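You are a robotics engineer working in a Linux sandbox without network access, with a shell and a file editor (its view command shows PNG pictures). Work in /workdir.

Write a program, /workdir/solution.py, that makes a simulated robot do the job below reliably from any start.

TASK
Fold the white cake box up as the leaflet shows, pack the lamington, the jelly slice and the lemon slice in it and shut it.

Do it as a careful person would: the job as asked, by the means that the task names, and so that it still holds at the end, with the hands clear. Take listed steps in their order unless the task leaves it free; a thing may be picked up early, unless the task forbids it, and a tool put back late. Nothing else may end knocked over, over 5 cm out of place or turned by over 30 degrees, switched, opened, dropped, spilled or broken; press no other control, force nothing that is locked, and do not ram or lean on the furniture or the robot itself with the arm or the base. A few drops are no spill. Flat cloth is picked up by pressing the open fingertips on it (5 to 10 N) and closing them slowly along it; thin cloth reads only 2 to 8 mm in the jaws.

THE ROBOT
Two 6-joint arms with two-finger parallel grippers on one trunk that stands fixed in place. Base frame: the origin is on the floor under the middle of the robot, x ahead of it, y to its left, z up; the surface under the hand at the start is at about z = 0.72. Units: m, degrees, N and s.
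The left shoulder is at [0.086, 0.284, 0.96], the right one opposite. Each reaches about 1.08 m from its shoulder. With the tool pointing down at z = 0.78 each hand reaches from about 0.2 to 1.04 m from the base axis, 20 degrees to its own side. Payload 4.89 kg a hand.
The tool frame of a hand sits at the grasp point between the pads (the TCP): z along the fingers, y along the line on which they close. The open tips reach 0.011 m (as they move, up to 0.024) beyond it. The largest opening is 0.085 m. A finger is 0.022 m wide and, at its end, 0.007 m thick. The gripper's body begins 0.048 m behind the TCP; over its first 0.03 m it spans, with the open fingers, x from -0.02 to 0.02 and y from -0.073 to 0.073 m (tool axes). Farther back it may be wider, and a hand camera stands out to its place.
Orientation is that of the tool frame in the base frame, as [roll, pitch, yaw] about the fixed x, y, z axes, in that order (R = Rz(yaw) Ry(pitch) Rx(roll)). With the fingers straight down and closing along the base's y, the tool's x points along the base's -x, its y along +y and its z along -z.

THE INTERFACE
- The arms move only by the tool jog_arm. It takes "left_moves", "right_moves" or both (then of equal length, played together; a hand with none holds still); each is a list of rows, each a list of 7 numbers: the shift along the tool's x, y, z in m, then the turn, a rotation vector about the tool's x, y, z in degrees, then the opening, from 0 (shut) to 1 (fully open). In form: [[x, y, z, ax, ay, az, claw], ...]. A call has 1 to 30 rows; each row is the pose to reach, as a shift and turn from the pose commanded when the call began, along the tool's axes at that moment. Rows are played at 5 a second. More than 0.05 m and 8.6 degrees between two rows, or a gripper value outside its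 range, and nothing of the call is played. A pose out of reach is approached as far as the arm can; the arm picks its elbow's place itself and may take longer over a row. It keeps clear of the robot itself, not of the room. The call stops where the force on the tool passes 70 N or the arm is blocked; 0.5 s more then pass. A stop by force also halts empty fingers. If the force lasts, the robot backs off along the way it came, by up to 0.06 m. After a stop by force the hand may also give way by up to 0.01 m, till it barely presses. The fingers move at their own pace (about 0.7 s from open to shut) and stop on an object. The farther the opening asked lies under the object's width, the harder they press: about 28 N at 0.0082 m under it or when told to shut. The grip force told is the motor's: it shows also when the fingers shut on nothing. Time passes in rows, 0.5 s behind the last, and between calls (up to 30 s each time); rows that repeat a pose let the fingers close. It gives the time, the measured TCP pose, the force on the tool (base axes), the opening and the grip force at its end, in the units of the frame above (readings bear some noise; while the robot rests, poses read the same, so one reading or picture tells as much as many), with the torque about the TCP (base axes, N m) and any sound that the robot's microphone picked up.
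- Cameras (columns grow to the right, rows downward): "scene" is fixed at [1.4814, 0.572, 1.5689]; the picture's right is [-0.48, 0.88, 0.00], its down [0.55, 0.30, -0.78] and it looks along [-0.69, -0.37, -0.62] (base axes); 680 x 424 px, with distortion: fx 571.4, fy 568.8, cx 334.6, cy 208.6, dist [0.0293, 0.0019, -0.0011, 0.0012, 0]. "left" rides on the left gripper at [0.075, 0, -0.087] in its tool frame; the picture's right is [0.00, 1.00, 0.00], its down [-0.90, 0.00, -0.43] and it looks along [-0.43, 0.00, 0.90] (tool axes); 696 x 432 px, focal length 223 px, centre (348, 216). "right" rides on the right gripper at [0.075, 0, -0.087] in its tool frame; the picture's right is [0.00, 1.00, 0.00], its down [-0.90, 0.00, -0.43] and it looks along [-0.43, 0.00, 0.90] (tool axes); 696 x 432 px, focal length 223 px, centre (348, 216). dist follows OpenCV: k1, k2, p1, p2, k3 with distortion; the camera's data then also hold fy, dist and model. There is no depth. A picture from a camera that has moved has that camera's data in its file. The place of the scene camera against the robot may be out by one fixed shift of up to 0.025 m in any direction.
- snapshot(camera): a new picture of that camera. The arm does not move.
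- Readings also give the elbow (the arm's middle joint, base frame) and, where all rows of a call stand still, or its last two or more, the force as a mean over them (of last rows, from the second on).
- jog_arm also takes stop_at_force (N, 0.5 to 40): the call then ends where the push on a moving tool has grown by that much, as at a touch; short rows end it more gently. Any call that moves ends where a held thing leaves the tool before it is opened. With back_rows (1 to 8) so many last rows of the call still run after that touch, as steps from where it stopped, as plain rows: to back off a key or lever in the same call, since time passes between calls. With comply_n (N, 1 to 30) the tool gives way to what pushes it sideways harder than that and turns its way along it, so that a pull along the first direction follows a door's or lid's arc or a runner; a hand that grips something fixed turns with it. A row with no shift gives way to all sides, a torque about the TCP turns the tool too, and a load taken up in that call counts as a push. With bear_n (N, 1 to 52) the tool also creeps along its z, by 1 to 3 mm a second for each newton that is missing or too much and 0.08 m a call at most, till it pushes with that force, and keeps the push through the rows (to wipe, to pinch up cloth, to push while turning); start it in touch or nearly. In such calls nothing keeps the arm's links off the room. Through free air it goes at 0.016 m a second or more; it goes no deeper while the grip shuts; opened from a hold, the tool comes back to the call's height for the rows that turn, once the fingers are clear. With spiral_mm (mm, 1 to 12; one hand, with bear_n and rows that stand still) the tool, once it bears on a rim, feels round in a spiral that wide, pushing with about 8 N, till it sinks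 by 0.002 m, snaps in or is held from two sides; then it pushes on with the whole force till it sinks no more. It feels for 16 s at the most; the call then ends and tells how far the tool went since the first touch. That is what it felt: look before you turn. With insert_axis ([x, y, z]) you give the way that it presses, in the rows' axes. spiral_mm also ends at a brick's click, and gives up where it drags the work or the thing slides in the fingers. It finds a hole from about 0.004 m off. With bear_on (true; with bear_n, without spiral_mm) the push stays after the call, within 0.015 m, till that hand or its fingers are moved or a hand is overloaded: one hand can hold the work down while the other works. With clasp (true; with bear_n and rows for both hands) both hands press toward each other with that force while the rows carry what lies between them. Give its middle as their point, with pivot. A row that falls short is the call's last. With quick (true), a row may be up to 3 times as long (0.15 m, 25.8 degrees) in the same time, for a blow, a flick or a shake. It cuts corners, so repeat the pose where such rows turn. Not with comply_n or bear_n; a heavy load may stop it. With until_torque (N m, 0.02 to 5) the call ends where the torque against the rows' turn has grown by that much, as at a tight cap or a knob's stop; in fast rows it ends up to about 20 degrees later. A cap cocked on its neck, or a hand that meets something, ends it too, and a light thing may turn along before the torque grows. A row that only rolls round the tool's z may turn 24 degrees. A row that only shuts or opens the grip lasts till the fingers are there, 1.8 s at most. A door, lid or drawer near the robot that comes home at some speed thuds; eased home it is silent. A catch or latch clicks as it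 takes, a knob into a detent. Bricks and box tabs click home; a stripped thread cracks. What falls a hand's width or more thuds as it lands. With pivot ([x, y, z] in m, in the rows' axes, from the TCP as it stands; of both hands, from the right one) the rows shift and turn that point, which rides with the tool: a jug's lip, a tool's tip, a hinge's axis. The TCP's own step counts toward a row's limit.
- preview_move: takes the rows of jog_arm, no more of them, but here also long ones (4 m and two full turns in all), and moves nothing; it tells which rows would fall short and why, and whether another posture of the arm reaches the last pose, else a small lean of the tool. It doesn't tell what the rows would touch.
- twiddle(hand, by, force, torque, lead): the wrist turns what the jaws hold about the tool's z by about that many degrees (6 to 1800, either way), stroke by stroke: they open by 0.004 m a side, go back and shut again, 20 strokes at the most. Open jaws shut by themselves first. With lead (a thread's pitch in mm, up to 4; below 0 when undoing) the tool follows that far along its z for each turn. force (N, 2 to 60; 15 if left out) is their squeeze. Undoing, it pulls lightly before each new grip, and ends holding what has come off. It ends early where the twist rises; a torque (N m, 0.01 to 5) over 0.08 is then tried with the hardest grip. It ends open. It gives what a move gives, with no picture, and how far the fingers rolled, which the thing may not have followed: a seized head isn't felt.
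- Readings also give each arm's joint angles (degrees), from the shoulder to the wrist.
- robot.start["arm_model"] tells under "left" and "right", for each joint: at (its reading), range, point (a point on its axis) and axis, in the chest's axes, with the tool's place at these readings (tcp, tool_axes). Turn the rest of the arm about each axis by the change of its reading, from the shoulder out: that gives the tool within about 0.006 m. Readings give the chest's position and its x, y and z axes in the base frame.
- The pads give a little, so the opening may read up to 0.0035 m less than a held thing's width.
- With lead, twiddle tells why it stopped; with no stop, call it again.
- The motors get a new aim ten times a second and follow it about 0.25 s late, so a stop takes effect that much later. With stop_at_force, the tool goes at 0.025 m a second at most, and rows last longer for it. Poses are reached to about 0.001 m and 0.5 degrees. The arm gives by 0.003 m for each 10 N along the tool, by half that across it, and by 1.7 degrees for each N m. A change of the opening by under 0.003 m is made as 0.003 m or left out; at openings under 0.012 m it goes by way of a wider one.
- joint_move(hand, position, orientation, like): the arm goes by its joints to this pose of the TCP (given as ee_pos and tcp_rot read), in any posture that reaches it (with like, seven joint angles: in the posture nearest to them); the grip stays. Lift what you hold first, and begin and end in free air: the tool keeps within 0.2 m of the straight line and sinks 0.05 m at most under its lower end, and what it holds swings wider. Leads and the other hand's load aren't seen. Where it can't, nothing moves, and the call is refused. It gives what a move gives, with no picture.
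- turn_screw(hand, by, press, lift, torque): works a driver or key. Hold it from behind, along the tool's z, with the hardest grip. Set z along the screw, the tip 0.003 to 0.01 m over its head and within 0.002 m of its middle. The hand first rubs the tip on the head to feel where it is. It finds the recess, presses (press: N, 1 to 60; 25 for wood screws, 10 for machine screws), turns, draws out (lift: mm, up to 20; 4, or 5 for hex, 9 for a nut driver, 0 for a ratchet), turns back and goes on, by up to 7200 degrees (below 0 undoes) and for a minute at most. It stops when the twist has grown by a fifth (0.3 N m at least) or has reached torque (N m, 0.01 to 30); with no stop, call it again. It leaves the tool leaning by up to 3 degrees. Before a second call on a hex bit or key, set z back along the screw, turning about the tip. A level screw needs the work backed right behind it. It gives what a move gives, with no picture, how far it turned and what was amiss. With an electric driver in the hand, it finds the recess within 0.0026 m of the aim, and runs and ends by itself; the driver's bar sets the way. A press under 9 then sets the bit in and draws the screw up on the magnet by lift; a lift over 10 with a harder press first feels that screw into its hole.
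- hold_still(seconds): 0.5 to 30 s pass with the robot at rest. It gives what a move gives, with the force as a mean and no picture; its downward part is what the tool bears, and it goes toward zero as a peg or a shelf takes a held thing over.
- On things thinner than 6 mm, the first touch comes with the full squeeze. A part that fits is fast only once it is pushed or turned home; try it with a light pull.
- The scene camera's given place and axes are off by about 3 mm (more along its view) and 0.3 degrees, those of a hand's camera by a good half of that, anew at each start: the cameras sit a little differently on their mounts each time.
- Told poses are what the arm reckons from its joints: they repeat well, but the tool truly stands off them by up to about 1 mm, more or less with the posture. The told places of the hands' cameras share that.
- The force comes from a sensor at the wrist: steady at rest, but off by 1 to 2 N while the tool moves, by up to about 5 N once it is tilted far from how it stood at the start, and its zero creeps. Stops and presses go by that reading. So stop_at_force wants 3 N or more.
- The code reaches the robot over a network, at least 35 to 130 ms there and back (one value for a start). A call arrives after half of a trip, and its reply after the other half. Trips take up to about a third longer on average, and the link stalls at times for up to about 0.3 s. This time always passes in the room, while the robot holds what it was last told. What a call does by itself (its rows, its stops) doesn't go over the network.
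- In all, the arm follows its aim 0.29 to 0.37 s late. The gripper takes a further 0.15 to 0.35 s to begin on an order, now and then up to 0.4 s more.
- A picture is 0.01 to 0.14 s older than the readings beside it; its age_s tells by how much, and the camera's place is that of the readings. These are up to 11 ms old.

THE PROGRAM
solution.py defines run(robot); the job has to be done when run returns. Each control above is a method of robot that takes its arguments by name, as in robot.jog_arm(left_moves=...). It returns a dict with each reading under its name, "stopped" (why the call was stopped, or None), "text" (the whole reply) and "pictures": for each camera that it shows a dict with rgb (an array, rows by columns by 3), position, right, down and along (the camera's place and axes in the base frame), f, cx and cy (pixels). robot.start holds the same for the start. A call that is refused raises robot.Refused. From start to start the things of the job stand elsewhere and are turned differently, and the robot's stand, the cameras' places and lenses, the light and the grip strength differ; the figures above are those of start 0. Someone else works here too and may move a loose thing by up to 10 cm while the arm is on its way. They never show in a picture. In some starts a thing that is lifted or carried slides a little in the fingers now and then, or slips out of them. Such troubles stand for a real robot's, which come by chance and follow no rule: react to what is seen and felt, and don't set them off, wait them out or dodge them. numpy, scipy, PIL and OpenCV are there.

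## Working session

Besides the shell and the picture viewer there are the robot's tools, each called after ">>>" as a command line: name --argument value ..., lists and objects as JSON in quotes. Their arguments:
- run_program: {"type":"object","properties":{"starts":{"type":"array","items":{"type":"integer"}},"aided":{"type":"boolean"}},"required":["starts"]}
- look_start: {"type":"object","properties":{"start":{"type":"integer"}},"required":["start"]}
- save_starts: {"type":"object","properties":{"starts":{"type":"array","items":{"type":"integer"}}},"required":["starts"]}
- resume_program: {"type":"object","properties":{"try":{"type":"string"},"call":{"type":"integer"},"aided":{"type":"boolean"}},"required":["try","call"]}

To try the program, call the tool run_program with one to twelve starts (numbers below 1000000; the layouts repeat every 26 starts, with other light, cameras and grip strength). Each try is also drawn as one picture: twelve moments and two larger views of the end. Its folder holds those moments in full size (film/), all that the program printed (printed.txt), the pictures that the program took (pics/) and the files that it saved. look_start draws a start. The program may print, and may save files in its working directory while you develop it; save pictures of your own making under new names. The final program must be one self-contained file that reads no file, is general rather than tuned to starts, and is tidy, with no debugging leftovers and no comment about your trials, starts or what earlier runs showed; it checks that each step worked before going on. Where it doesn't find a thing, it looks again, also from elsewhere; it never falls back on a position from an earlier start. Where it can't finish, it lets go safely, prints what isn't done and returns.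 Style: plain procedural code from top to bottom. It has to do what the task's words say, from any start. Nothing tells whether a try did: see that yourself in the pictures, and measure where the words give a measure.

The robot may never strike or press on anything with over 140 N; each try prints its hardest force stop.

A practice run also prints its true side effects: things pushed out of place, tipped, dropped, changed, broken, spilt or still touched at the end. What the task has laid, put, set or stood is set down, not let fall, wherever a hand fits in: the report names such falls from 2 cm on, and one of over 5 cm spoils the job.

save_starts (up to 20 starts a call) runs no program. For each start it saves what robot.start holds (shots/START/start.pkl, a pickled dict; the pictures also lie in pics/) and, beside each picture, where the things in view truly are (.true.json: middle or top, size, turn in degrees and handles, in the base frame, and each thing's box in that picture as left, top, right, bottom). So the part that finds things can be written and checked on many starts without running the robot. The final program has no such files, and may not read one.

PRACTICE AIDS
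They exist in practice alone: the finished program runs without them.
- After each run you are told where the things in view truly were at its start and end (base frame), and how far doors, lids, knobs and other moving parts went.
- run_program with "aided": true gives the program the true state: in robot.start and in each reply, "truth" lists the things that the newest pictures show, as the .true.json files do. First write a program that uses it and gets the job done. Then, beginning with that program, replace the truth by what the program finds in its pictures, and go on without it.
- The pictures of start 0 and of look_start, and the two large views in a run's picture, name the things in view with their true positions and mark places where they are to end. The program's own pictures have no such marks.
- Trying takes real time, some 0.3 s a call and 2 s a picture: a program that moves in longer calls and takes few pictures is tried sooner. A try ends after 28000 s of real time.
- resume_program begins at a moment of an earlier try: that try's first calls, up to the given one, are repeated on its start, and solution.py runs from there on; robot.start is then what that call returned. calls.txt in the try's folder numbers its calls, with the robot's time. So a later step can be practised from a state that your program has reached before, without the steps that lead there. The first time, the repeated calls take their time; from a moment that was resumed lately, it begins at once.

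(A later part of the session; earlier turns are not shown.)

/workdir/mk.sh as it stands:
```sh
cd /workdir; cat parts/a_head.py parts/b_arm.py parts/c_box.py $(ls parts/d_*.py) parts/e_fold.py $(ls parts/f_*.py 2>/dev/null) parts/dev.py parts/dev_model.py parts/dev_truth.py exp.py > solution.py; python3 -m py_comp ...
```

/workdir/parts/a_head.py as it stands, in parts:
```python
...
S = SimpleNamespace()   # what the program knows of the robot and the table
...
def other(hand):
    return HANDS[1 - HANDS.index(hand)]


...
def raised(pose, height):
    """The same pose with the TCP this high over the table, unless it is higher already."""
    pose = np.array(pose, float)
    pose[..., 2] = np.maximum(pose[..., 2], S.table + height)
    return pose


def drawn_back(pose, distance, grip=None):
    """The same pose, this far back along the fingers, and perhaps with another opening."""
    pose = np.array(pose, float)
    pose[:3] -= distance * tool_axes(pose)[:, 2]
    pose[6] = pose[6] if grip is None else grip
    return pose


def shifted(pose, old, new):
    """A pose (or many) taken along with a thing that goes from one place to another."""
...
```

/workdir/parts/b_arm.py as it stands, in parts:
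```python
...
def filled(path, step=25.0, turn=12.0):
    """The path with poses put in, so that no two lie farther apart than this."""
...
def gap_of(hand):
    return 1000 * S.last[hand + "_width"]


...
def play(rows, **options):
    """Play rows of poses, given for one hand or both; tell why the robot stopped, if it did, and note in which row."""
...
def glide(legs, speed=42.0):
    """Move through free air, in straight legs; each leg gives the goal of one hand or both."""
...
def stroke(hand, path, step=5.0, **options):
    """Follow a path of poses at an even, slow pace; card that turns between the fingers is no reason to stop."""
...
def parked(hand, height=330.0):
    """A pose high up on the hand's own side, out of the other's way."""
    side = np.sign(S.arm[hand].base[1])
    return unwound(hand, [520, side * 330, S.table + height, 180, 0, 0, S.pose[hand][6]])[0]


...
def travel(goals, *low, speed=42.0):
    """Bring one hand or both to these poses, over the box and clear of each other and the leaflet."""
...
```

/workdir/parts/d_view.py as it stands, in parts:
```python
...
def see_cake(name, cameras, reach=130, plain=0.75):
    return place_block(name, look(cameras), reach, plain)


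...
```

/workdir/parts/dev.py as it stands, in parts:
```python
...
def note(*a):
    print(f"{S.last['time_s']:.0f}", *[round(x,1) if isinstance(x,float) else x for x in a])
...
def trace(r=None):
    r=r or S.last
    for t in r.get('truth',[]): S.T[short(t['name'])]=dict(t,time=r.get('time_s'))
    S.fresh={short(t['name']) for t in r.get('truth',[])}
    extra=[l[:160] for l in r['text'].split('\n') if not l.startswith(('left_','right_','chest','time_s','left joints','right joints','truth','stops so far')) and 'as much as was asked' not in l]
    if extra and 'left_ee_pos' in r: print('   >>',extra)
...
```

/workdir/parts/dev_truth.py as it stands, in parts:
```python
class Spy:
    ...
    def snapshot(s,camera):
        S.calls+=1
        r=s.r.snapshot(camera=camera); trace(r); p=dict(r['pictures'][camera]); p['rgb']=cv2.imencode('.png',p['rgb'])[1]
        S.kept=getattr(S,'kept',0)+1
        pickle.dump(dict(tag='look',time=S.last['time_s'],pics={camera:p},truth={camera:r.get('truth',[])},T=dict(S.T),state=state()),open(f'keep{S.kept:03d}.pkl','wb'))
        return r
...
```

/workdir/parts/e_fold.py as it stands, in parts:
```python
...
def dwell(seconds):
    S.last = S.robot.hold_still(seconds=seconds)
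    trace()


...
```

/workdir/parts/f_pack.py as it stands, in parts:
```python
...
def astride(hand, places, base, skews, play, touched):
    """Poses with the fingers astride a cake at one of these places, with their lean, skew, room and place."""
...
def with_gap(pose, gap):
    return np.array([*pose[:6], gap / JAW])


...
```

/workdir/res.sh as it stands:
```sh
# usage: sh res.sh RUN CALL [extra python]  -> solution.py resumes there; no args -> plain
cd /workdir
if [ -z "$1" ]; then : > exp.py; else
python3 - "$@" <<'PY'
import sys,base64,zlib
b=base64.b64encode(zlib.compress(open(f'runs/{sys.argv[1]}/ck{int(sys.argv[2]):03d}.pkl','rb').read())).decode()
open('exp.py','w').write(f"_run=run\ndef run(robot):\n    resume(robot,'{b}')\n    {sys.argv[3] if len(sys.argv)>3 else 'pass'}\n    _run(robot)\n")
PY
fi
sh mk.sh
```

>>> run_program --starts '[30,35,28,44]' --aided true

```text
start 30: the program ran to its end; ended at 893 s after 369 calls; force stops 0; side effects: lamington broken; picture: runs/041_start30/film.png
truly, at the start (base frame, m): white cake box middle [0.721, 0.145, 0.721], turned 16.0 degrees; lamington middle [0.987, 0.142, 0.743], turned 28.0 degrees; white cake box inside top [0.721, 0.146, 0.723], turned 16.0 degrees; jelly slice middle [0.957, 0.211, 0.742], turned 21.0 degrees; lemon slice middle [0.927, 0.279, 0.742], turned 26.0 degrees; cake box leaflet middle [0.659, -0.255, 0.853], turned -180.0 degrees; white cake box left lid wing middle [0.566, 0.334, 0.721], turned to 0.0 degrees (shut 90.0, open 0.0); white cake box left front ear middle [0.648, 0.007, 0.721], turned to -0.0 degrees (shut 90.0, open 0.0); white cake box lid middle [0.66, 0.357, 0.721], turned to 0.0 degrees (shut 90.0, open 0.0); white cake box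 left back ear middle [0.586, 0.223, 0.721], turned to 0.0 degrees (shut 90.0, open 0.0); white cake box back wall middle [0.69, 0.254, 0.721], turned to -0.0 degrees (shut 90.0, open 0.0); white cake box lid flap middle [0.632, 0.457, 0.721], turned to -0.0 degrees (shut 90.0, open 0.0); white cake box right lid wing middle [0.753, 0.388, 0.721], turned to 0.0 degrees (shut 90.0, open 0.0); white cake box inner wall middle [0.769, -0.021, 0.721], turned to -0.0 degrees (shut 90.0, open 0.0); white cake box wall top middle [0.761, 0.007, 0.721], turned to -0.0 degrees (shut 90.0, open 0.0); white cake box left side middle [0.617, 0.115, 0.721], turned to -0.0 degrees (shut 90.0, open 0.0)
truly, at the end (base frame, m): white cake box middle [0.616, 0.002, 0.721], turned 74.0 degrees; lamington middle [0.621, 0.03, 0.736], turned 164.0 degrees; white cake box inside top [0.614, 0.002, 0.723], turned 74.0 degrees; jelly slice middle [0.574, -0.021, 0.735], turned 75.0 degrees; lemon slice middle [0.634, -0.038, 0.735], turned 75.0 degrees; cake box leaflet middle [0.659, -0.255, 0.853], turned -180.0 degrees; white cake box left lid wing middle [0.592, -0.071, 0.753], turned to 92.2 degrees (shut 90.0, open 0.0); white cake box lid middle [0.609, 0.004, 0.774], turned to 93.0 degrees (shut 90.0, open 0.0); white cake box wall top middle [0.696, -0.021, 0.775], turned to 86.1 degrees (shut 90.0, open 0.0); white cake box left side middle [0.594, -0.077, 0.748], turned to 89.5 degrees (shut 90.0, open 0.0); white cake box lid flap middle [0.689, -0.018, 0.751], turned to 85.5 degrees (shut 90.0, open 0.0); white cake box inner wall middle [0.693, -0.02, 0.749], turned to 94.4 degrees (shut 90.0, open 0.0); white cake box front wall middle [0.699, -0.021, 0.748], turned to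 89.5 degrees (shut 90.0, open 0.0); white cake box left back ear middle [0.521, -0.026, 0.748], turned to 89.5 degrees (shut 90.0, open 0.0); white cake box back wall middle [0.531, 0.025, 0.748], turned to 87.7 degrees (shut 90.0, open 0.0); white cake box right lid wing middle [0.632, 0.076, 0.753], turned to 92.9 degrees (shut 90.0, open 0.0)
truly, parts that move: white cake box left lid wing turns from 90 (shut) to 0 (open) degrees: 0 at the start, 0 to 159.1 on the way, 92.2 at the end; white cake box left front ear turns from 90 (shut) to 0 (open) degrees: -0 at the start, -25.6 to 153 on the way, 89.6 at the end; white cake box lid turns from 90 (shut) to 0 (open) degrees: 0 at the start, -0.5 to 93 on the way, 93 at the end; white cake box left back ear turns from 90 (shut) to 0 (open) degrees: 0 at the start, -25.6 to 159.1 on the way, 89.5 at the end; white cake box back wall turns from 90 (shut) to 0 (open) degrees: -0 at the start, -0.1 to 87.7 on the way, 87.7 at the end; white cake box lid flap turns from 90 (shut) to 0 (open) degrees: -0 at the start, -0 to 117.7 on the way, 85.5 at the end; white cake box right lid wing turns from 90 (shut) to 0 (open) degrees: 0 at the start, 0 to 160.3 on the way, 92.9 at the end; white cake box inner wall turns from 90 (shut) to 0 (open) degrees: -0 at the start, -0 to 109.4 on the way, 94.4 at the end
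1.5 -0.5  0.5] z [0.73, 0.756] tilt 0
734   grip 36.5 36.8 1.2 [-0.2  0.6 -0.8]
   >> ['stopped in row 3 (left hand): the held thing left the tool; the commanded pose is now the measured one']
737   grip 33.4 33.9 1.0 [-0.7  0.9 -1.3]
   >> ['stopped in row 3 (left hand): the held thing left the tool; the commanded pose is now the measured one']
740   grip 30.3 31.3 1.9 [-0.6  0.6 -1.3]
   >> ['stopped in row 3 (left hand): the held thing left the tool; the commanded pose is now the measured one']
743   grip 27.2 28.1 2.6 [ 0.2  0.5 -0.5]
750   see#76 l   0.82/62 err(0.4,1.7,0.6) 
757   set down None [ 0.7  1.6 -0.5] 0.0
761   see#77 lamington [616.5  26.5 -16.5] base 3.0 score 0.61 err [1.5 3.5 0.5] z [0.723, 0.749] tilt 0
761 CHECKPOINT cakes 314
761 jelly slice 26 left slot [ -33.  -34. -720.] lean -12 skew 0 tilt 0
761 travel dip 1.1 3
770   see#78 jelly slice [959.  211.5  20.5] base 10 score 1.00 err [-2.  -0.5  0.5] z [0.73, 0.755] tilt 0
778   grip 36.5 35.7 2.1 [-0.3  0.2 -0.1]
779   grip 33.4 33.6 3.9 [-0.3  0.4  2.3]
786   see#79 l   0.91/95 err(0.7,-2.3,-0.2) 
793   set down None [ 0.1  0.9 -0.2] 0.0
798   see#80 jelly slice [572.2 -22.7  74.5] base 3.0 score 0.98 err [-0.2  0.7  0.5] z [0.723, 0.748] tilt 0
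798 CHECKPOINT cakes 330
798 lemon slice 30 left slot [  29.  -34. -720.] lean 0 skew 0 tilt 0
798 travel dip 1.9 3
804   see#81 lemon slice [928.  280.5  26.5] base 10 score 1.00 err [-1.  -1.5 -0.5] z [0.73, 0.753] tilt 0
811   grip 36.5 36.8 0.7 [-0.6  1.2  0. ]
813   grip 33.4 33.1 4.3 [-0.4  0.5  0.5]
820   see#82 l   0.91/86 err(0.0,-2.0,-0.3) 
827   set down None [-0.4 -0.2 -0.9] 0.0
831   see#83 lemon slice [633.6 -39.9  74.5] base 3.0 score 1.00 err [-0.6  0.9  0.5] z [0.723, 0.746] tilt 0
831 CHECKPOINT lid 345
831 lid choice 4 right (90, 12) hold [96. 79. 78.] 0.0 [19. 40.]
846   see#85 lr   0.97/289 err(-1.2,-0.8,0.2) 
852   see#86 r   0.87/229 err(0.3,-0.7,-0.1) LBE=97/92 LW=88/94
866   over [-1.6  0.3  1.1] box(1.6,0.3,-0.3) BW=35? flap=66 FW=90 IW=96 LBE=92? LFE=90 LS=89 LW=94 lid=56 RBE=88? RFE=90 RS=89 RW=93 WT=83
871   tuck [ 4.2 -1.1  1.5] box(1.6,0.4,-0.4) BW=35? flap=104 FW=89 IW=96 LBE=92? LFE=90 LS=89 LW=93 lid=81 RBE=88? RFE=90 RS=89 RW=92 WT=84
878   down [-0.6  0.4  1.5] box(1.6,0.4,-0.4) BW=35? flap=86 FW=90 IW=95 LBE=92? LFE=90 LS=90 LW=93 lid=93 RBE=88? RFE=90 RS=90 RW=92 WT=86
890   see#87 r lid  0.86/140 own 0.00/0 lead 27 = 93 err(-0.1,1.3,0.1) LW=88/93 lid=93/93 RBE=94/90
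The box is folded, packed and shut.

start 35: the program ran to its end; ended at 1522 s after 618 calls; force stops 0; side effects: none; picture: runs/041_start35/film.png
truly, at the start (base frame, m): white cake box middle [0.807, -0.166, 0.721], turned 155.0 degrees; lamington middle [0.904, 0.185, 0.743], turned 114.0 degrees; white cake box inside top [0.807, -0.168, 0.723], turned 155.0 degrees; jelly slice middle [0.833, 0.16, 0.742], turned 107.0 degrees; lemon slice middle [0.762, 0.135, 0.742], turned 112.0 degrees; white cake box right back ear middle [0.663, -0.224, 0.721], turned to 0.0 degrees (shut 90.0, open 0.0); white cake box right lid wing middle [0.625, -0.33, 0.721], turned to 0.0 degrees (shut 90.0, open 0.0); white cake box right side middle [0.709, -0.121, 0.721], turned to -0.0 degrees (shut 90.0, open 0.0); white cake box back wall middle [0.76, -0.269, 0.721], turned to -0.0 degrees (shut 90.0, open 0.0); white cake box lid middle [0.716, -0.367, 0.721], turned to 0.0 degrees (shut 90.0, open 0.0); white cake box right front ear middle [0.756, -0.019, 0.721], turned to -0.0 degrees (shut 90.0, open 0.0); white cake box lid flap middle [0.673, -0.461, 0.721], turned to 0.0 degrees (shut 90.0, open 0.0); white cake box left back ear middle [0.859, -0.313, 0.721], turned to 0.0 degrees (shut 90.0, open 0.0); white cake box front wall middle [0.854, -0.063, 0.721], turned to -0.0 degrees (shut 90.0, open 0.0); white cake box left lid wing middle [0.803, -0.411, 0.721], turned to 0.0 degrees (shut 90.0, open 0.0); white cake box left side middle [0.906, -0.211, 0.721], turned to -0.0 degrees (shut 90.0, open 0.0)
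truly, at the end (base frame, m): white cake box middle [0.615, -0.163, 0.721], turned -158.0 degrees; lamington middle [0.59, -0.175, 0.736], turned 112.0 degrees; white cake box inside top [0.616, -0.165, 0.723], turned -158.0 degrees; jelly slice middle [0.658, -0.182, 0.735], turned 22.0 degrees; lemon slice middle [0.762, 0.135, 0.742], turned 112.0 degrees; white cake box right lid wing middle [0.616, -0.364, 0.82], turned to 92.1 degrees (shut 90.0, open 0.0); white cake box lid flap middle [0.713, -0.401, 0.871], turned to 64.4 degrees (shut 90.0, open 0.0); white cake box lid middle [0.69, -0.344, 0.801], turned to -0.3 degrees (shut 90.0, open 0.0); white cake box left lid wing middle [0.756, -0.306, 0.82], turned to 93.3 degrees (shut 90.0, open 0.0); white cake box right back ear middle [0.598, -0.259, 0.748], turned to 92.3 degrees (shut 90.0, open 0.0); white cake box back wall middle [0.657, -0.263, 0.737], turned to 36.4 degrees (shut 90.0, open 0.0); white cake box right side middle [0.54, -0.194, 0.748], turned to 89.0 degrees (shut 90.0, open 0.0); white cake box left back ear middle [0.696, -0.22, 0.749], turned to 90.7 degrees (shut 90.0, open 0.0); white cake box wall top middle [0.584, -0.086, 0.775], turned to 82.2 degrees (shut 90.0, open 0.0); white cake box left side middle [0.691, -0.132, 0.748], turned to 88.8 degrees (shut 90.0, open 0.0); white cake box inner wall middle [0.585, -0.089, 0.749], turned to 96.9 degrees (shut 90.0, open 0.0)
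truly, parts that move: white cake box right back ear turns from 90 (shut) to 0 (open) degrees: 0 at the start, -26.4 to 158.8 on the way, 92.3 at the end; white cake box right lid wing turns from 90 (shut) to 0 (open) degrees: 0 at the start, 0 to 157.1 on the way, 92.1 at the end; white cake box right side turns from 90 (shut) to 0 (open) degrees: -0 at the start, -0 to 145.8 on the way, 89 at the end; white cake box back wall turns from 90 (shut) to 0 (open) degrees: -0 at the start, -0.1 to 88.3 on the way, 36.4 at the end; white cake box lid turns from 90 (shut) to 0 (open) degrees: 0 at the start, -0.3 to 10.9 on the way, -0.3 at the end; white cake box right front ear turns from 90 (shut) to 0 (open) degrees: -0 at the start, -26.4 to 154.1 on the way, 89.6 at the end; white cake box lid flap turns from 90 (shut) to 0 (open) degrees: 0 at the start, 0 to 118.9 on the way, 64.4 at the end; white cake box left back ear turns from 90 (shut) to 0 (open) degrees: 0 at the start, -21.2 to 157.3 on the way, 90.7 at the end
ore 0.98
1393   see#199 lemon slice [763.5 138.5 -68.5] base 10 score 0.84 err [-1.5 -3.5  0.5] z [0.73, 0.753] tilt 0
1393 lemon slice 30 left slot [  29.  -34. -720.] lean 0 skew 0 tilt 0
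1399   see#200 lemon slice [761.  137.  -68.5] base 10 score 0.57 err [ 1.  -2.   0.5] z [0.73, 0.753] tilt 0
1413   see#203 board [833.  160.5 -70.5] base 0 score 0.98
1413   see#203 lemon slice [763.5 138.5 -68.5] base 10 score 0.84 err [-1.5 -3.5  0.5] z [0.73, 0.753] tilt 0
cakes: the lemon slice could not be reached
1416   see#204 r   0.92/185 err(1.6,0.3,-0.2) RW=96/93
1416 CHECKPOINT cakes 574
1416 lemon slice 30 left slot [  29.  -34. -720.] lean 0 skew 0 tilt 0
1422   see#205 lemon slice [761.  136.5 -68.5] base 10 score 0.56 err [ 1.  -1.5  0.5] z [0.73, 0.753] tilt 0
1436   see#208 board [833.  160.5 -70.5] base 0 score 0.99
1436   see#208 lemon slice [763.5 138.5 -69.5] base 10 score 0.83 err [-1.5 -3.5  1.5] z [0.73, 0.753] tilt 0
1436 lemon slice 30 left slot [  29.  -34. -720.] lean 0 skew 0 tilt 0
1442   see#209 lemon slice [761.  136.5 -68.5] base 10 score 0.57 err [ 1.  -1.5  0.5] z [0.73, 0.753] tilt 0
1456   see#212 board [833.  160.5 -70.5] base 0 score 0.98
1456   see#212 lemon slice [764.  139.  -68.5] base 10 score 0.82 err [-2.  -4.   0.5] z [0.73, 0.753] tilt 0
1456 lemon slice 30 left slot [  29.  -34. -720.] lean 0 skew 0 tilt 0
1462   see#213 lemon slice [761.5 136.  -68.5] base 10 score 0.57 err [ 0.5 -1.   0.5] z [0.73, 0.753] tilt 0
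1476   see#216 board [833.  160.5 -70.5] base 0 score 0.99
1476   see#216 lemon slice [763.5 138.5 -68.5] base 10 score 0.84 err [-1.5 -3.5  0.5] z [0.73, 0.753] tilt 0
1476 lemon slice 30 left slot [  29.  -34. -720.] lean 0 skew 0 tilt 0
1482   see#217 lemon slice [761.  136.5 -68.5] base 10 score 0.55 err [ 1.  -1.5  0.5] z [0.73, 0.753] tilt 0
1496   see#220 board [833.  160.5 -70.5] base 0 score 0.98
1496   see#220 lemon slice [763.5 138.5 -69.5] base 10 score 0.84 err [-1.5 -3.5  1.5] z [0.73, 0.753] tilt 0
1496 lemon slice 30 left slot [  29.  -34. -720.] lean 0 skew 0 tilt 0
1502   see#221 lemon slice [761.  136.5 -68.5] base 10 score 0.55 err [ 1.  -1.5  0.5] z [0.73, 0.753] tilt 0
1516   see#224 board [833.  160.5 -70.5] base 0 score 0.98
1516   see#224 lemon slice [764.  138.5 -68.5] base 10 score 0.83 err [-2.  -3.5  0.5] z [0.73, 0.753] tilt 0
cakes: the lemon slice could not be reached
1519   see#225 r   0.91/185 err(1.7,0.6,-0.1) RW=96/93
Stopped: cakes did not come right. Not done: cakes, lid.

start 28: the program ran to its end; ended at 987 s after 419 calls; force stops 0; side effects: none; picture: runs/041_start28/film.png
truly, at the start (base frame, m): white cake box middle [0.62, 0.078, 0.721], turned 103.0 degrees; lamington middle [0.948, 0.261, 0.743], turned 172.0 degrees; white cake box inside top [0.619, 0.078, 0.723], turned 103.0 degrees; jelly slice middle [0.933, 0.187, 0.742], turned 165.0 degrees; lemon slice middle [0.917, 0.114, 0.742], turned 170.0 degrees; cake box leaflet middle [0.623, -0.217, 0.853], turned -170.0 degrees; white cake box left back ear middle [0.536, -0.053, 0.721], turned to 0.0 degrees (shut 90.0, open 0.0); white cake box left side middle [0.645, -0.027, 0.721], turned to -0.0 degrees (shut 90.0, open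 0.0); white cake box left lid wing middle [0.424, -0.069, 0.721], turned to 0.0 degrees (shut 90.0, open 0.0); white cake box back wall middle [0.51, 0.052, 0.721], turned to -0.0 degrees (shut 90.0, open 0.0); white cake box left front ear middle [0.755, -0.001, 0.721], turned to -0.0 degrees (shut 90.0, open 0.0); white cake box right side middle [0.595, 0.183, 0.721], turned to -0.0 degrees (shut 90.0, open 0.0); white cake box right front ear middle [0.705, 0.209, 0.721], turned to -0.0 degrees (shut 90.0, open 0.0); white cake box lid middle [0.405, 0.027, 0.721], turned to 0.0 degrees (shut 90.0, open 0.0); white cake box right back ear middle [0.486, 0.157, 0.721], turned to 0.0 degrees (shut 90.0, open 0.0); white cake box front wall middle [0.73, 0.104, 0.721], turned to -0.0 degrees (shut 90.0, open 0.0)
truly, at the end (base frame, m): cake box leaflet middle [0.623, -0.217, 0.853], turned -170.0 degrees; white cake box left lid wing middle [0.562, -0.076, 0.753], turned to 91.7 degrees (shut 90.0, open 0.0); white cake box lid middle [0.544, -0.001, 0.773], turned to 93.1 degrees (shut 90.0, open 0.0); white cake box left side middle [0.567, -0.08, 0.748], turned to 89.5 degrees (shut 90.0, open 0.0); white cake box wall top middle [0.633, 0.016, 0.775], turned to 87.2 degrees (shut 90.0, open 0.0); white cake box lid flap middle [0.625, 0.015, 0.75], turned to 85.6 degrees (shut 90.0, open 0.0); white cake box inner wall middle [0.63, 0.016, 0.749], turned to 93.1 degrees (shut 90.0, open 0.0); white cake box left back ear middle [0.479, -0.067, 0.748], turned to 89.5 degrees (shut 90.0, open 0.0); white cake box front wall middle [0.636, 0.017, 0.748], turned to 89.5 degrees (shut 90.0, open 0.0); white cake box back wall middle [0.465, -0.017, 0.748], turned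 to 87.7 degrees (shut 90.0, open 0.0); white cake box right lid wing middle [0.532, 0.074, 0.753], turned to 92.7 degrees (shut 90.0, open 0.0); white cake box right side middle [0.535, 0.08, 0.748], turned to 89.8 degrees (shut 90.0, open 0.0)
truly, parts that move: white cake box left back ear turns from 90 (shut) to 0 (open) degrees: 0 at the start, -25.7 to 157.5 on the way, 89.5 at the end; white cake box left side turns from 90 (shut) to 0 (open) degrees: -0 at the start, -0 to 145.6 on the way, 89.5 at the end; white cake box left lid wing turns from 90 (shut) to 0 (open) degrees: 0 at the start, 0 to 158.6 on the way, 91.7 at the end; white cake box back wall turns from 90 (shut) to 0 (open) degrees: -0 at the start, -0.1 to 90.5 on the way, 87.7 at the end; white cake box left front ear turns from 90 (shut) to 0 (open) degrees: -0 at the start, -25.8 to 153.5 on the way, 89.6 at the end; white cake box right side turns from 90 (shut) to 0 (open) degrees: -0 at the start, -0 to 146.5 on the way, 89.8 at the end; white cake box right front ear turns from 90 (shut) to 0 (open) degrees: -0 at the start, -27.9 to 152 on the way, 89.6 at the end; white cake box lid turns from 90 (shut) to 0 (open) degrees: 0 at the start, -0.7 to 93.1 on the way, 93.1 at the end
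ee#83 lemon slice [912.  122.  -18.5] base 10 score 0.00 err [ 6.  -8.   8.5] z [0.73, 0.753] tilt 0
859   see#85 lemon slice [919.5 114.   -9.5] base 10 score 1.00 err [-1.5  0.  -0.5] z [0.73, 0.753] tilt 0
859 CHECKPOINT cakes 362
859 lemon slice 30 left slot [ -36.  -31. -720.] lean 6 skew 0 tilt 0
859 travel dip 2.2 3
863   see#86 lemon slice [917.  113.5  -9.5] base 10 score 1.00 err [ 1.   0.5 -0.5] z [0.73, 0.753] tilt 0
870   grip 36.5 36.8 0.9 [ 0.2 -0.7  0.5]
871   grip 33.4 34.0 3.3 [-0.4 -0.6  1.4]
879   see#87 l   0.69/35 err(0.2,-0.7,1.7) 
885   set down None [ 0.3 -1.  -1.1] 0.0
890   see#88 lemon slice [587.7  87.7  11.5] base 3.0 score 1.00 err [ 0.3  0.3 -0.5] z [0.723, 0.746] tilt 0
890 CHECKPOINT lid 377
890 better place lid [618.5 124.9  11. ] 1 of 1 2 (array([550.,   0.,  11.]), 'left')
900   see#89 l   0.95/64 err(0.6,1.3,0.5) 
915   see#90 l   0.90/107 err(-0.2,2.1,0.4) 
915 lid choice 4 right (90, 12) hold [96. 79. 78.] 180.0 [-0. 45.]
915 travel dip 1.1 3
921   see#92 lr   0.94/321 err(-0.3,1.1,0.1) 
928   see#93 r   0.82/213 err(2.8,0.5,-0.2) LBE=96/91
941   over [-1.5  0.3  0.6] box(3.5,0.3,-0.0) BW=35? flap=67 FW=89 IW=94 LBE=91 LFE=90? LS=90 LW=94 lid=55 RBE=91? RFE=90 RS=89 RW=93 WT=85
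946   tuck [4.3 0.6 3.1] box(3.5,0.5,-0.1) BW=86 flap=111 FW=89 IW=94 LBE=91? LFE=90? LS=90 LW=93 lid=80 RBE=91? RFE=90 RS=89 RW=92 WT=85
953   down [-0.4 -0.   1. ] box(3.7,0.4,-0.3) BW=88 flap=86 FW=90 IW=93 LBE=91? LFE=90? LS=90 LW=93 lid=93 RBE=91? RFE=90 RS=90 RW=92 WT=87
963   see#94 r lid  0.98/133 own 0.00/0 lead 21 = 80 err(1.1,0.7,0.1) LBE=96/90 lid=80/93 RBE=93/90 WT=84/87
963   see#94 r lid SEARCH 0.98/133 own 0.00/0 lead 21 = 80 err(1.1,0.7,0.1) LBE=96/90 lid=80/93 RBE=93/90 WT=84/87
963   see#96 rs lid  0.97/290 own 0.00/0 lead 42 = 80 err(1.2,1.4,0.1) lid=80/93 RBE=93/90 WT=84/87
963   see#96 rs lid SEARCH 0.97/290 own 0.00/0 lead 42 = 80 err(1.2,1.4,0.1) lid=80/93 RBE=93/90 WT=84/87
978   see#97 l lid  0.96/103 own 0.00/0 lead 18 = 88 err(0.7,-0.1,-0.0)? LBE=96/90 lid=88/93 WT=84/87
978   see#97 l lid SEARCH 0.96/103 own 0.00/0 lead 18 = 88 err(0.7,-0.1,-0.0)? LBE=96/90 lid=88/93 WT=84/87
978   see#99 ls lid  0.92/255 own 0.00/0 lead 7 = 88 err(1.3,2.1,-0.0)? LBE=96/90 lid=88/93 WT=84/87
978   see#99 ls lid SEARCH 0.92/255 own 0.00/0 lead 6 = 88 err(1.3,2.1,-0.0)? LBE=96/90 lid=88/93 WT=84/87
984   see#100 l lid  0.78/139 own 0.00/0 lead 10 = 93 err(0.7,1.1,0.1)? lid=93/93 RBE=93/90 WT=84/87
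The box is folded, packed and shut.

start 44: the program ran to its end; ended at 525 s after 209 calls; force stops 0; side effects: none; picture: runs/041_start44/film.png
truly, at the start (base frame, m): white cake box middle [0.866, -0.181, 0.721], turned 156.0 degrees; lamington middle [0.832, 0.238, 0.743], turned 167.0 degrees; white cake box inside top [0.866, -0.182, 0.723], turned 156.0 degrees; jelly slice middle [0.811, 0.167, 0.742], turned 160.0 degrees; lemon slice middle [0.789, 0.095, 0.742], turned 165.0 degrees; small serving board middle [0.811, 0.167, 0.725], turned 163.0 degrees; white cake box right lid wing middle [0.686, -0.346, 0.721], turned to 0.0 degrees (shut 90.0, open 0.0); white cake box right back ear middle [0.722, -0.239, 0.721], turned to 0.0 degrees (shut 90.0, open 0.0); white cake box lid middle [0.776, -0.383, 0.721], turned to 0.0 degrees (shut 90.0, open 0.0); white cake box back wall middle [0.82, -0.284, 0.721], turned to -0.0 degrees (shut 90.0, open 0.0); white cake box lid flap middle [0.734, -0.477, 0.721], turned to 0.0 degrees (shut 90.0, open 0.0); white cake box right side middle [0.768, -0.137, 0.721], turned to -0.0 degrees (shut 90.0, open 0.0); white cake box right front ear middle [0.814, -0.034, 0.721], turned to -0.0 degrees (shut 90.0, open 0.0); white cake box left lid wing middle [0.864, -0.426, 0.721], turned to 0.0 degrees (shut 90.0, open 0.0); white cake box left back ear middle [0.919, -0.327, 0.721], turned to 0.0 degrees (shut 90.0, open 0.0)
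truly, at the end (base frame, m): white cake box middle [0.673, -0.039, 0.722], turned 35.0 degrees; lamington middle [0.832, 0.238, 0.743], turned 167.0 degrees; white cake box inside top [0.673, -0.037, 0.723], turned 35.0 degrees; jelly slice middle [0.811, 0.167, 0.742], turned 160.0 degrees; lemon slice middle [0.789, 0.095, 0.742], turned 165.0 degrees; white cake box right back ear middle [0.673, 0.062, 0.753], turned to 90.8 degrees (shut 90.0, open 0.0); white cake box right lid wing middle [0.625, 0.201, 0.722], turned to 0.0 degrees (shut 90.0, open 0.0); white cake box lid middle [0.547, 0.143, 0.721], turned to -0.0 degrees (shut 90.0, open 0.0); white cake box back wall middle [0.609, 0.054, 0.722], turned to 0.0 degrees (shut 90.0, open 0.0); white cake box left back ear middle [0.58, -0.006, 0.753], turned to 95.9 degrees (shut 90.0, open 0.0); white cake box right side middle [0.744, 0.01, 0.748], turned to 80.1 degrees (shut 90.0, open 0.0); white cake box lid flap middle [0.487, 0.227, 0.722], turned to 0.0 degrees (shut 90.0, open 0.0); small serving board middle [0.811, 0.167, 0.725], turned 163.0 degrees; white cake box left lid wing middle [0.465, 0.089, 0.722], turned to 0.2 degrees (shut 90.0, open 0.0); white cake box left side middle [0.603, -0.088, 0.748], turned to 78.9 degrees (shut 90.0, open 0.0); white cake box right front ear middle [0.769, -0.075, 0.753], turned to 87.9 degrees (shut 90.0, open 0.0)
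truly, parts that move: white cake box right lid wing turns from 90 (shut) to 0 (open) degrees: 0 at the start, 0 to 0 on the way, 0 at the end; white cake box right back ear turns from 90 (shut) to 0 (open) degrees: 0 at the start, -24.9 to 156.9 on the way, 90.8 at the end; white cake box lid turns from 90 (shut) to 0 (open) degrees: 0 at the start, 0 to 0 on the way, -0 at the end; white cake box back wall turns from 90 (shut) to 0 (open) degrees: -0 at the start, -0.1 to -0 on the way, 0 at the end; white cake box lid flap turns from 90 (shut) to 0 (open) degrees: 0 at the start, 0 to 0 on the way, 0 at the end; white cake box right side turns from 90 (shut) to 0 (open) degrees: -0 at the start, -0 to 145.3 on the way, 80.1 at the end; white cake box right front ear turns from 90 (shut) to 0 (open) degrees: -0 at the start, -25 to 152 on the way, 87.9 at the end; white cake box left lid wing turns from 90 (shut) to 0 (open) degrees: 0 at the start, 0 to 0.2 on the way, 0.2 at the end
 0.93/344 own 1.00/15 lead 12 = 93 err(1.0,1.1,-0.1) LBE=93/91
340 CHECKPOINT right back ear 135
340 right back ear choice 19 left (90, 12) hold [39. 30. 30.] 0.0 [ 13. -18.]
348   see#42 lr   0.97/208 err(0.1,1.6,-0.1) 
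356   see#43 l   0.97/109 err(0.5,1.8,-0.0) 
371   ear [-0.   0.9  0.2] box(0.6,2.3,-0.1) LBE=91 LFE=88 LS=80 RBE=160 RFE=90 RS=81
385   see#44 r right back ear  0.97/115 own 0.00/0 lead 0 = -8 err(0.1,0.6,0.0) RBE=-8/93
385   see#44 r right back ear SEARCH 0.97/115 own 0.00/0 lead 0 = -8 err(0.1,0.6,0.0) RBE=-8/93
385   see#46 rs right back ear  0.94/379 own 1.00/6 lead 4 = 3 err(0.2,-0.0,-0.1) RBE=3/93
385 CHECKPOINT right back ear 154
385 right back ear choice 18 left (90, 12) hold [39. 30. 30.] 0.0 [ 13. -18.]
394   see#48 lr   0.93/197 err(-0.7,0.9,-0.2) RBE=7/93
402   see#49 l   0.95/100 err(0.3,1.9,0.1) RBE=10/93
416   ear [0.4 0.7 0.4] box(0.5,2.2,-0.1) LBE=91 LFE=88 LS=80 RBE=160 RFE=90 RS=80
430   see#50 r right back ear  0.96/116 own 0.33/3 lead 1 = 97 err(0.4,0.6,0.2) RBE=97/96
430   see#50 r right back ear SEARCH 0.97/116 own 0.67/3 lead 0 = 97 err(0.4,0.6,0.2) RBE=97/96
430   see#52 rs right back ear  0.94/378 own 1.00/6 lead 4 = 3 err(0.5,0.1,0.1) RBE=3/96
430 CHECKPOINT right back ear 172
430 right back ear choice 18 left (90, 12) hold [39. 30. 30.] 0.0 [ 13. -18.]
440   see#54 lr   0.90/196 err(-0.3,0.8,-0.2) RBE=8/96
448   see#55 l   0.95/100 err(0.1,1.9,0.0) RBE=11/96
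462   ear [0.5 1.1 0.5] box(0.4,2.2,0.1) LBE=91 LFE=88 LS=80 RBE=160 RFE=90 RS=80
476   see#56 r right back ear  0.96/120 own 0.33/3 lead 0 = 97 err(0.4,0.1,0.1) RBE=97/96
476   see#56 r right back ear SEARCH 0.96/121 own 0.50/4 lead 0 = 96 err(0.4,0.1,0.1) RBE=96/96
476   see#58 rs right back ear  0.94/381 own 1.00/6 lead 4 = 2 err(0.5,-0.3,0.1) RBE=2/96
476 CHECKPOINT right back ear 190
476 right back ear choice 18 left (90, 12) hold [39. 30. 30.] 0.0 [ 13. -18.]
485   see#60 lr   0.84/198 err(-0.3,0.6,-0.1) RBE=8/96
493   see#61 l   0.94/100 err(0.3,1.7,0.1) RBE=11/96
506   ear [-0.   0.6  0.1] box(0.5,2.1,0.1) LBE=91 LFE=88 LS=80 RBE=160 RFE=89 RS=79
521   see#62 r right back ear  0.96/120 own 0.50/4 lead 0 = 97 err(0.8,0.3,0.3) RBE=97/96
521   see#62 r right back ear SEARCH 0.97/119 own 0.67/3 lead 0 = 97 err(0.8,0.3,0.3) RBE=97/96
521   see#64 rs right back ear  0.94/380 own 1.00/6 lead 4 = 3 err(0.7,-0.1,0.1) RBE=3/96
Stopped: right back ear did not come right. Not done: right back ear, front wall, left wing, right wing, flap, back wall, cakes, lid.
```

```bash
cd /workdir; awk '/CHECKPOINT cakes/{f=1} f{print}' runs/041_start30/printed.txt | head -16 | cut -c1-200; echo; for r in 041_start35 041_start28 039_start22 038_start0; do echo == $r; grep "grip \|slot\|set down\|see#.*\(lamington\|slice\)\|: " runs/$r/printed.txt | grep -v "stopped in row.*touch" | head -34 | cut -c1-150; done
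```

```text
720 CHECKPOINT cakes 294
720 lamington 23 left slot [  -2.   31. -720.] lean -24 skew 0 tilt 0
720 travel dip 3.0 3
727   see#75 lamington [988.5 142.5  27.5] base 10 score 0.99 err [-1.5 -0.5  0.5] z [0.73, 0.756] tilt 0
734   grip 36.5 36.8 1.2 [-0.2  0.6 -0.8]
   >> ['stopped in row 3 (left hand): the held thing left the tool; the commanded pose is now the measured one']
737   grip 33.4 33.9 1.0 [-0.7  0.9 -1.3]
   >> ['stopped in row 3 (left hand): the held thing left the tool; the commanded pose is now the measured one']
740   grip 30.3 31.3 1.9 [-0.6  0.6 -1.3]
   >> ['stopped in row 3 (left hand): the held thing left the tool; the commanded pose is now the measured one']
743   grip 27.2 28.1 2.6 [ 0.2  0.5 -0.5]
750   see#76 l   0.82/62 err(0.4,1.7,0.6) 
757   set down None [ 0.7  1.6 -0.5] 0.0
761   see#77 lamington [616.5  26.5 -16.5] base 3.0 score 0.61 err [1.5 3.5 0.5] z [0.723, 0.749] tilt 0
761 CHECKPOINT cakes 314
761 jelly slice 26 left slot [ -33.  -34. -720.] lean -12 skew 0 tilt 0

== 041_start35
   >> ['stopped in row 22 (left hand): the held thing left the tool; the commanded pose is now the measured one']
   >> ['stopped in row 3 (left hand): the held thing left the tool; the commanded pose is now the measured one']
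   >> ['heard: click, click']
725 lamington 23 left slot [  -2.   31. -720.] lean 0 skew 0 tilt 0
732   see#73 lamington [905.  185.5 -66.5] base 10 score 0.95 err [-1.  -0.5  0.5] z [0.73, 0.756] tilt 0
740   grip 36.5 36.4 1.3 [ 0.4 -0.6  0.1]
742   grip 33.4 34.4 3.4 [ 0.3 -0.6  0.8]
756   set down stopped in row 5 (left hand): the force on the tool changed by as much as was asked; the commanded pose now lies on the row's line, as 
761   see#75 lamington [ 593.6 -178.9  -68.5] base 3.0 score 0.76 err [-3.6  3.9  0.5] z [0.723, 0.749] tilt 0
761 jelly slice 28 left slot [ -33.  -34. -720.] lean 0 skew 0 tilt 0
767   see#76 jelly slice [833.5 162.  -73.5] base 10 score 0.97 err [-0.5 -2.   0.5] z [0.73, 0.755] tilt 0
775   grip 36.5 36.4 1.5 [ 0.6 -0.8  0.2]
777   grip 33.4 34.4 3.4 [ 0.6 -1.2  0.7]
791   set down None [ 0.1 -0.1 -0.2] 0.0
795   see#78 jelly slice [ 658.4 -181.4   21.5] base 3.0 score 1.00 err [-0.4 -0.6  0.5] z [0.723, 0.748] tilt 0
795 lemon slice 30 left slot [  29.  -34. -720.] lean 0 skew 0 tilt 0
802   see#79 lemon slice [761.  136.5 -68.5] base 10 score 0.59 err [ 1.  -1.5  0.5] z [0.73, 0.753] tilt 0
815   see#82 lemon slice [762.5 138.5 -68.5] base 10 score 0.84 err [-0.5 -3.5  0.5] z [0.73, 0.753] tilt 0
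815 lemon slice 30 left slot [  29.  -34. -720.] lean 0 skew 0 tilt 0
822   see#83 lemon slice [761.  136.5 -68.5] base 10 score 0.56 err [ 1.  -1.5  0.5] z [0.73, 0.753] tilt 0
835   see#86 lemon slice [763.5 139.  -69.5] base 10 score 0.82 err [-1.5 -4.   1.5] z [0.73, 0.753] tilt 0
835 lemon slice 30 left slot [  29.  -34. -720.] lean 0 skew 0 tilt 0
842   see#87 lemon slice [761.  136.  -68.5] base 10 score 0.56 err [ 1.  -1.   0.5] z [0.73, 0.753] tilt 0
855   see#90 lemon slice [763.  138.5 -69.5] base 10 score 0.84 err [-1.  -3.5  1.5] z [0.73, 0.753] tilt 0
855 lemon slice 30 left slot [  29.  -34. -720.] lean 0 skew 0 tilt 0
862   see#91 lemon slice [761.  136.5 -68.5] base 10 score 0.56 err [ 1.  -1.5  0.5] z [0.73, 0.753] tilt 0
875   see#94 lemon slice [764.  138.5 -67.5] base 10 score 0.83 err [-2.  -3.5 -0.5] z [0.73, 0.753] tilt 0
875 lemon slice 30 left slot [  29.  -34. -720.] lean 0 skew 0 tilt 0
882   see#95 lemon slice [761.  136.5 -68.5] base 10 score 0.58 err [ 1.  -1.5  0.5] z [0.73, 0.753] tilt 0
895   see#98 lemon slice [763.  138.5 -69.5] base 10 score 0.85 err [-1.  -3.5  1.5] z [0.73, 0.753] tilt 0
cakes: the lemon slice could not be reached
899 lemon slice 30 left slot [  29.  -34. -720.] lean 0 skew 0 tilt 0
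905   see#100 lemon slice [761.  136.5 -68.5] base 10 score 0.57 err [ 1.  -1.5  0.5] z [0.73, 0.753] tilt 0
919   see#103 lemon slice [763.  138.5 -69.5] base 10 score 0.84 err [-1.  -3.5  1.5] z [0.73, 0.753] tilt 0
== 041_start28
   >> ['stopped in row 22 (left hand): the held thing left the tool; the commanded pose is now the measured one']
   >> ['heard: click, click']
700 lamington 25 left slot [  29.   28. -720.] lean 6 skew 0 tilt 0
708   see#68 lamington [946.  260.5  -7.5] base 10 score 0.98 err [ 2.   0.5 -0.5] z [0.73, 0.756] tilt 0
715   grip 36.5 37.2 0.8 [ 0.4 -0.4  0.1]
717   grip 33.4 34.0 3.0 [ 0.5 -0.4  1. ]
730   set down None [ 0.1 -0.3 -0.6] 0.0
734   see#70 lamington [643.4 154.  -77.5] base 3.0 score 0.62 err [-2.4  4.   0.5] z [0.723, 0.749] tilt 0
734 jelly slice 26 left slot [ -36.   31. -720.] lean 6 skew 0 tilt 0
741   see#71 jelly slice [931.5 187.5 -14.5] base 10 score 0.97 err [ 1.5 -0.5 -0.5] z [0.73, 0.755] tilt 0
748   grip 36.5 35.1 2.2 [-0.1 -0.5  0. ]
   >> ['stopped in row 3 (left hand): the held thing left the tool; the commanded pose is now the measured one']
751   grip 33.4 33.6 1.0 [-0.1 -0.7 -0.8]
752   grip 30.3 31.2 4.1 [ 0.  -0.4 -0.6]
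766   set down None [ 0.6 -1.  -1. ] 0.0
771   see#73 jelly slice [575.  146.3  12.5] base 3.0 score 0.67 err [-1.  -0.3  1.5] z [0.723, 0.748] tilt 0
771 lemon slice 30 left slot [ -36.  -31. -720.] lean 6 skew 0 tilt 0
779   see#74 lemon slice [918.  113.5  -9.5] base 10 score 1.00 err [-1.   0.5 -0.5] z [0.73, 0.753] tilt 0
786   grip 36.5 35.1 2.3 [ 0.1 -0.8 -0.1]
lemon slice: the box was not where it had been
805   set down None [-0.  -0.4 -0.2] 0.0
814   see#77 lemon slice [915.5 107.  -14.5] base 10 score -0.00 err [2.5 7.  4.5] z [0.73, 0.753] tilt 0
817   see#79 lemon slice [918.  114.5 -10.5] base 10 score 1.00 err [ 0.  -0.5  0.5] z [0.73, 0.753] tilt 0
817 lemon slice 30 left slot [ -36.  -31. -720.] lean 6 skew 0 tilt 0
820   see#80 lemon slice [917.5 113.5  -9.5] base 10 score 1.00 err [ 0.5  0.5 -0.5] z [0.73, 0.753] tilt 0
828   grip 36.5 35.1 1.8 [ 0.1 -0.3  0.6]
829   grip 33.4 33.6 3.9 [-0.2 -0.4  0.5]
lemon slice: the box was not where it had been
848   set down None [-0.1 -0.5  0.3] 0.0
856   see#83 lemon slice [912.  122.  -18.5] base 10 score 0.00 err [ 6.  -8.   8.5] z [0.73, 0.753] tilt 0
859   see#85 lemon slice [919.5 114.   -9.5] base 10 score 1.00 err [-1.5  0.  -0.5] z [0.73, 0.753] tilt 0
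859 lemon slice 30 left slot [ -36.  -31. -720.] lean 6 skew 0 tilt 0
863   see#86 lemon slice [917.  113.5  -9.5] base 10 score 1.00 err [ 1.   0.5 -0.5] z [0.73, 0.753] tilt 0
870   grip 36.5 36.8 0.9 [ 0.2 -0.7  0.5]
== 039_start22
   >> ['stopped in row 22 (right hand): the held thing left the tool; the commanded pose is now the measured one']
   >> ['heard: click, click', 'stopped in row 6 (right hand): the held thing left the tool; the commanded pose is now the measured one']
649 lamington 0 right slot [  29.   28. -720.] lean -18 skew 0 tilt 0
658   see#66 lamington [ 980.  -175.5  -10.5] base 10 score 0.87 err [ 1.   1.5 -0.5] z [0.73, 0.756] tilt 0
666   grip 36.5 35.5 1.9 [ 0.7 -1.   1.3]
   >> ['stopped in row 3 (right hand): the held thing left the tool; the commanded pose is now the measured one']
668   grip 33.4 34.4 1.6 [ 1.1 -0.3  2. ]
671   grip 30.3 31.9 4.7 [ 0.9 -0.7  3.9]
688   set down None [1.3 0.9 0.4] 0.0
692   see#68 lamington [ 649.1  -21.3 -101.5] base 3.0 score 0.64 err [ 0.9  1.3 -0.5] z [0.723, 0.749] tilt 0
692 jelly slice 0 right slot [ -36.   31. -720.] lean -36 skew -30 tilt 0
705   see#69 jelly slice [ 961.  -247.   -17.5] base 10 score 0.98 err [ 1.   1.  -0.5] z [0.73, 0.755] tilt 0
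712   grip 55.1 55.3 0.1 [-0.5 -1.4  1.5]
713   grip 52.0 51.1 0.5 [-0.4 -1.6  1.5]
715   grip 48.9 48.5 0.4 [-0.5 -1.4  1.5]
716   grip 45.8 45.6 0.1 [-0.6 -1.6  1.5]
718   grip 42.7 42.4 0.5 [-0.6 -1.6  1.3]
720   grip 39.6 38.8 0.5 [-0.4 -1.5  1.4]
721   grip 36.5 35.9 1.3 [-0.3 -1.7  1.8]
723   grip 33.4 34.4 2.7 [-0.5 -1.6  1.8]
737   set down None [-3.2  0.7  2.2] 0.0
742   see#71 jelly slice [583.5   1.3  -5.5] base 3.0 score 0.27 err [ 2.5 -2.3 -7.5] z [0.723, 0.748] tilt 0
745   see#73 jelly slice [585.5  -0.7 -12.5] base 3.0 score 0.95 err [ 0.5 -0.3 -0.5] z [0.723, 0.748] tilt 0
745 lemon slice 0 right slot [ -36.  -31. -720.] lean 6 skew -30 tilt 0
752   see#74 lemon slice [ 942.5 -319.   -12.5] base 10 score 1.00 err [ 0.5  0.  -0.5] z [0.73, 0.753] tilt 0
759   grip 55.1 55.7 0.3 [0.  0.4 0.8]
760   grip 52.0 50.7 0.3 [0.2 0.3 1. ]
762   grip 48.9 48.1 0.2 [-0.2  0.4  0.3]
763   grip 45.8 44.8 0.2 [-0.3  0.4  0.4]
765   grip 42.7 42.0 0.4 [-0.   0.5  0.9]
766   grip 39.6 39.1 0.7 [-0.1  0.5  0.5]
768   grip 36.5 35.9 2.2 [-0.1  0.6  0.8]
769   grip 33.4 34.0 3.1 [0.1 0.2 1.3]
787   set down None [-0.3  0.1  0.1] 0.0
== 038_start0
   >> ['stopped in row 22 (left hand): the held thing left the tool; the commanded pose is now the measured one']
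   >> ['stopped in row 4 (left hand): the held thing left the tool; the commanded pose is now the measured one']
   >> ['stopped in row 3 (left hand): the held thing left the tool; the commanded pose is now the measured one']
   >> ['heard: click, click']
right wing: the box could not be held down
878   see#83 lamington [946.5 122.5 -33.5] base 10 score 0.98 err [-0.5  1.5 -0.5] z [0.73, 0.756] tilt 0
886   grip 34.3 3.2 [0.1 0.5 0.7]
902   set down None [-0.  -0.6 -0.3] 0.0
906   see#85 lamington [674.4 119.8 -68.5] base 3.0 score 0.64 err [ 0.6 -2.8  0.5] z [0.723, 0.749] tilt 0
911   see#87 lamington [675.4 116.8 -69.5] base 3.0 score 0.75 err [-0.4  0.2  1.5] z [0.723, 0.749] tilt 0
915   see#89 lamington [675.4 115.8 -69.5] base 3.0 score 0.79 err [-0.4  1.2  1.5] z [0.723, 0.749] tilt 0
919   see#90 jelly slice [900.   64.  -41.5] base 10 score 0.91 err [0.  1.  0.5] z [0.73, 0.755] tilt 0
927   grip 34.8 3.2 [ 0.  -0.4  0.4]
940   set down None [-1.  -0.9 -1.3] 0.0
944   see#92 jelly slice [595.1 147.3  21.5] base 3.0 score 0.98 err [-0.1  0.7  0.5] z [0.723, 0.748] tilt 0
951   see#93 lemon slice [854.5   5.  -36.5] base 10 score 1.00 err [-0.5  1.   0.5] z [0.73, 0.753] tilt 0
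958   grip 34.8 3.0 [0.5 0.4 0.7]
976   set down stopped in row 5 (left hand): the force on the tool changed by as much as was asked; the commanded pose now lies on the row's line, as 
980   see#95 lemon slice [616.4  90.   21.5] base 3.0 score 0.98 err [-0.4  1.  -0.5] z [0.723, 0.746] tilt 0
lid: the box could not be held down
```

```bash
cd /workdir && sh res.sh 041_start30 294 >/dev/null && cat >> exp.py <<'E'
def do_steps():
    hand='left'
    def rd(tag): note('   ',tag,'gap',gap_of(hand),'F',S.last[hand+'_gripper_force'],(S.last.get('stopped') or '')[-75:-45])
    def tr(name):
        r=S.robot.r.snapshot(camera=hand); trace(r); t=S.T[name]; note('    truth',t['centre'],t.get('size'),t['foot_top_z'],name in S.fresh)
    for name,mode in (('lamington',0),('jelly slice',1),('lemon slice',2)):
        P=astride(hand,[S.blocks[name][0]],10,(0,),14,(name,'board'))
        k=np.argmax(P.room.clip(max=20)-0.1*np.abs(P.leans+24)); pick=P.poses[k]; planned=S.blocks[name][0]
        travel({hand: raised(drawn_back(pick, 100), 105), other(hand): parked(other(hand))})
        see_cake(name,[hand]); pick=shifted(pick,planned,S.blocks[name][0])
        glide([{hand: drawn_back(pick, 55)}], speed=20.0); stroke(hand,[pick],step=4.0)
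        for rep in range(4):
            note(name,'mode',mode,'rep',rep)
            seq=[(36.5,33.4),(33.4,),(40,33.4)][mode]
            for g in seq:
                play({hand:[with_gap(pick,g)]*3}); rd(g)
            for _ in range(3): dwell(0.5); rd('wait')
            up=with_gap(pick,33.4)+[0,0,15,0,0,0,0]
            play({hand:filled([S.pose[hand],up],5)[1:]}); rd('up'); dwell(1); rd('wait'); tr(name)
            play({hand:filled([S.pose[hand],with_gap(pick,33.4)],3)[1:]}); rd('down')
            play({hand:[pick]*4})
        glide([{hand: raised(S.pose[hand], 150)}], speed=20.0)
E
sh mk.sh
```

```text
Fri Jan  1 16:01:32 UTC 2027
```

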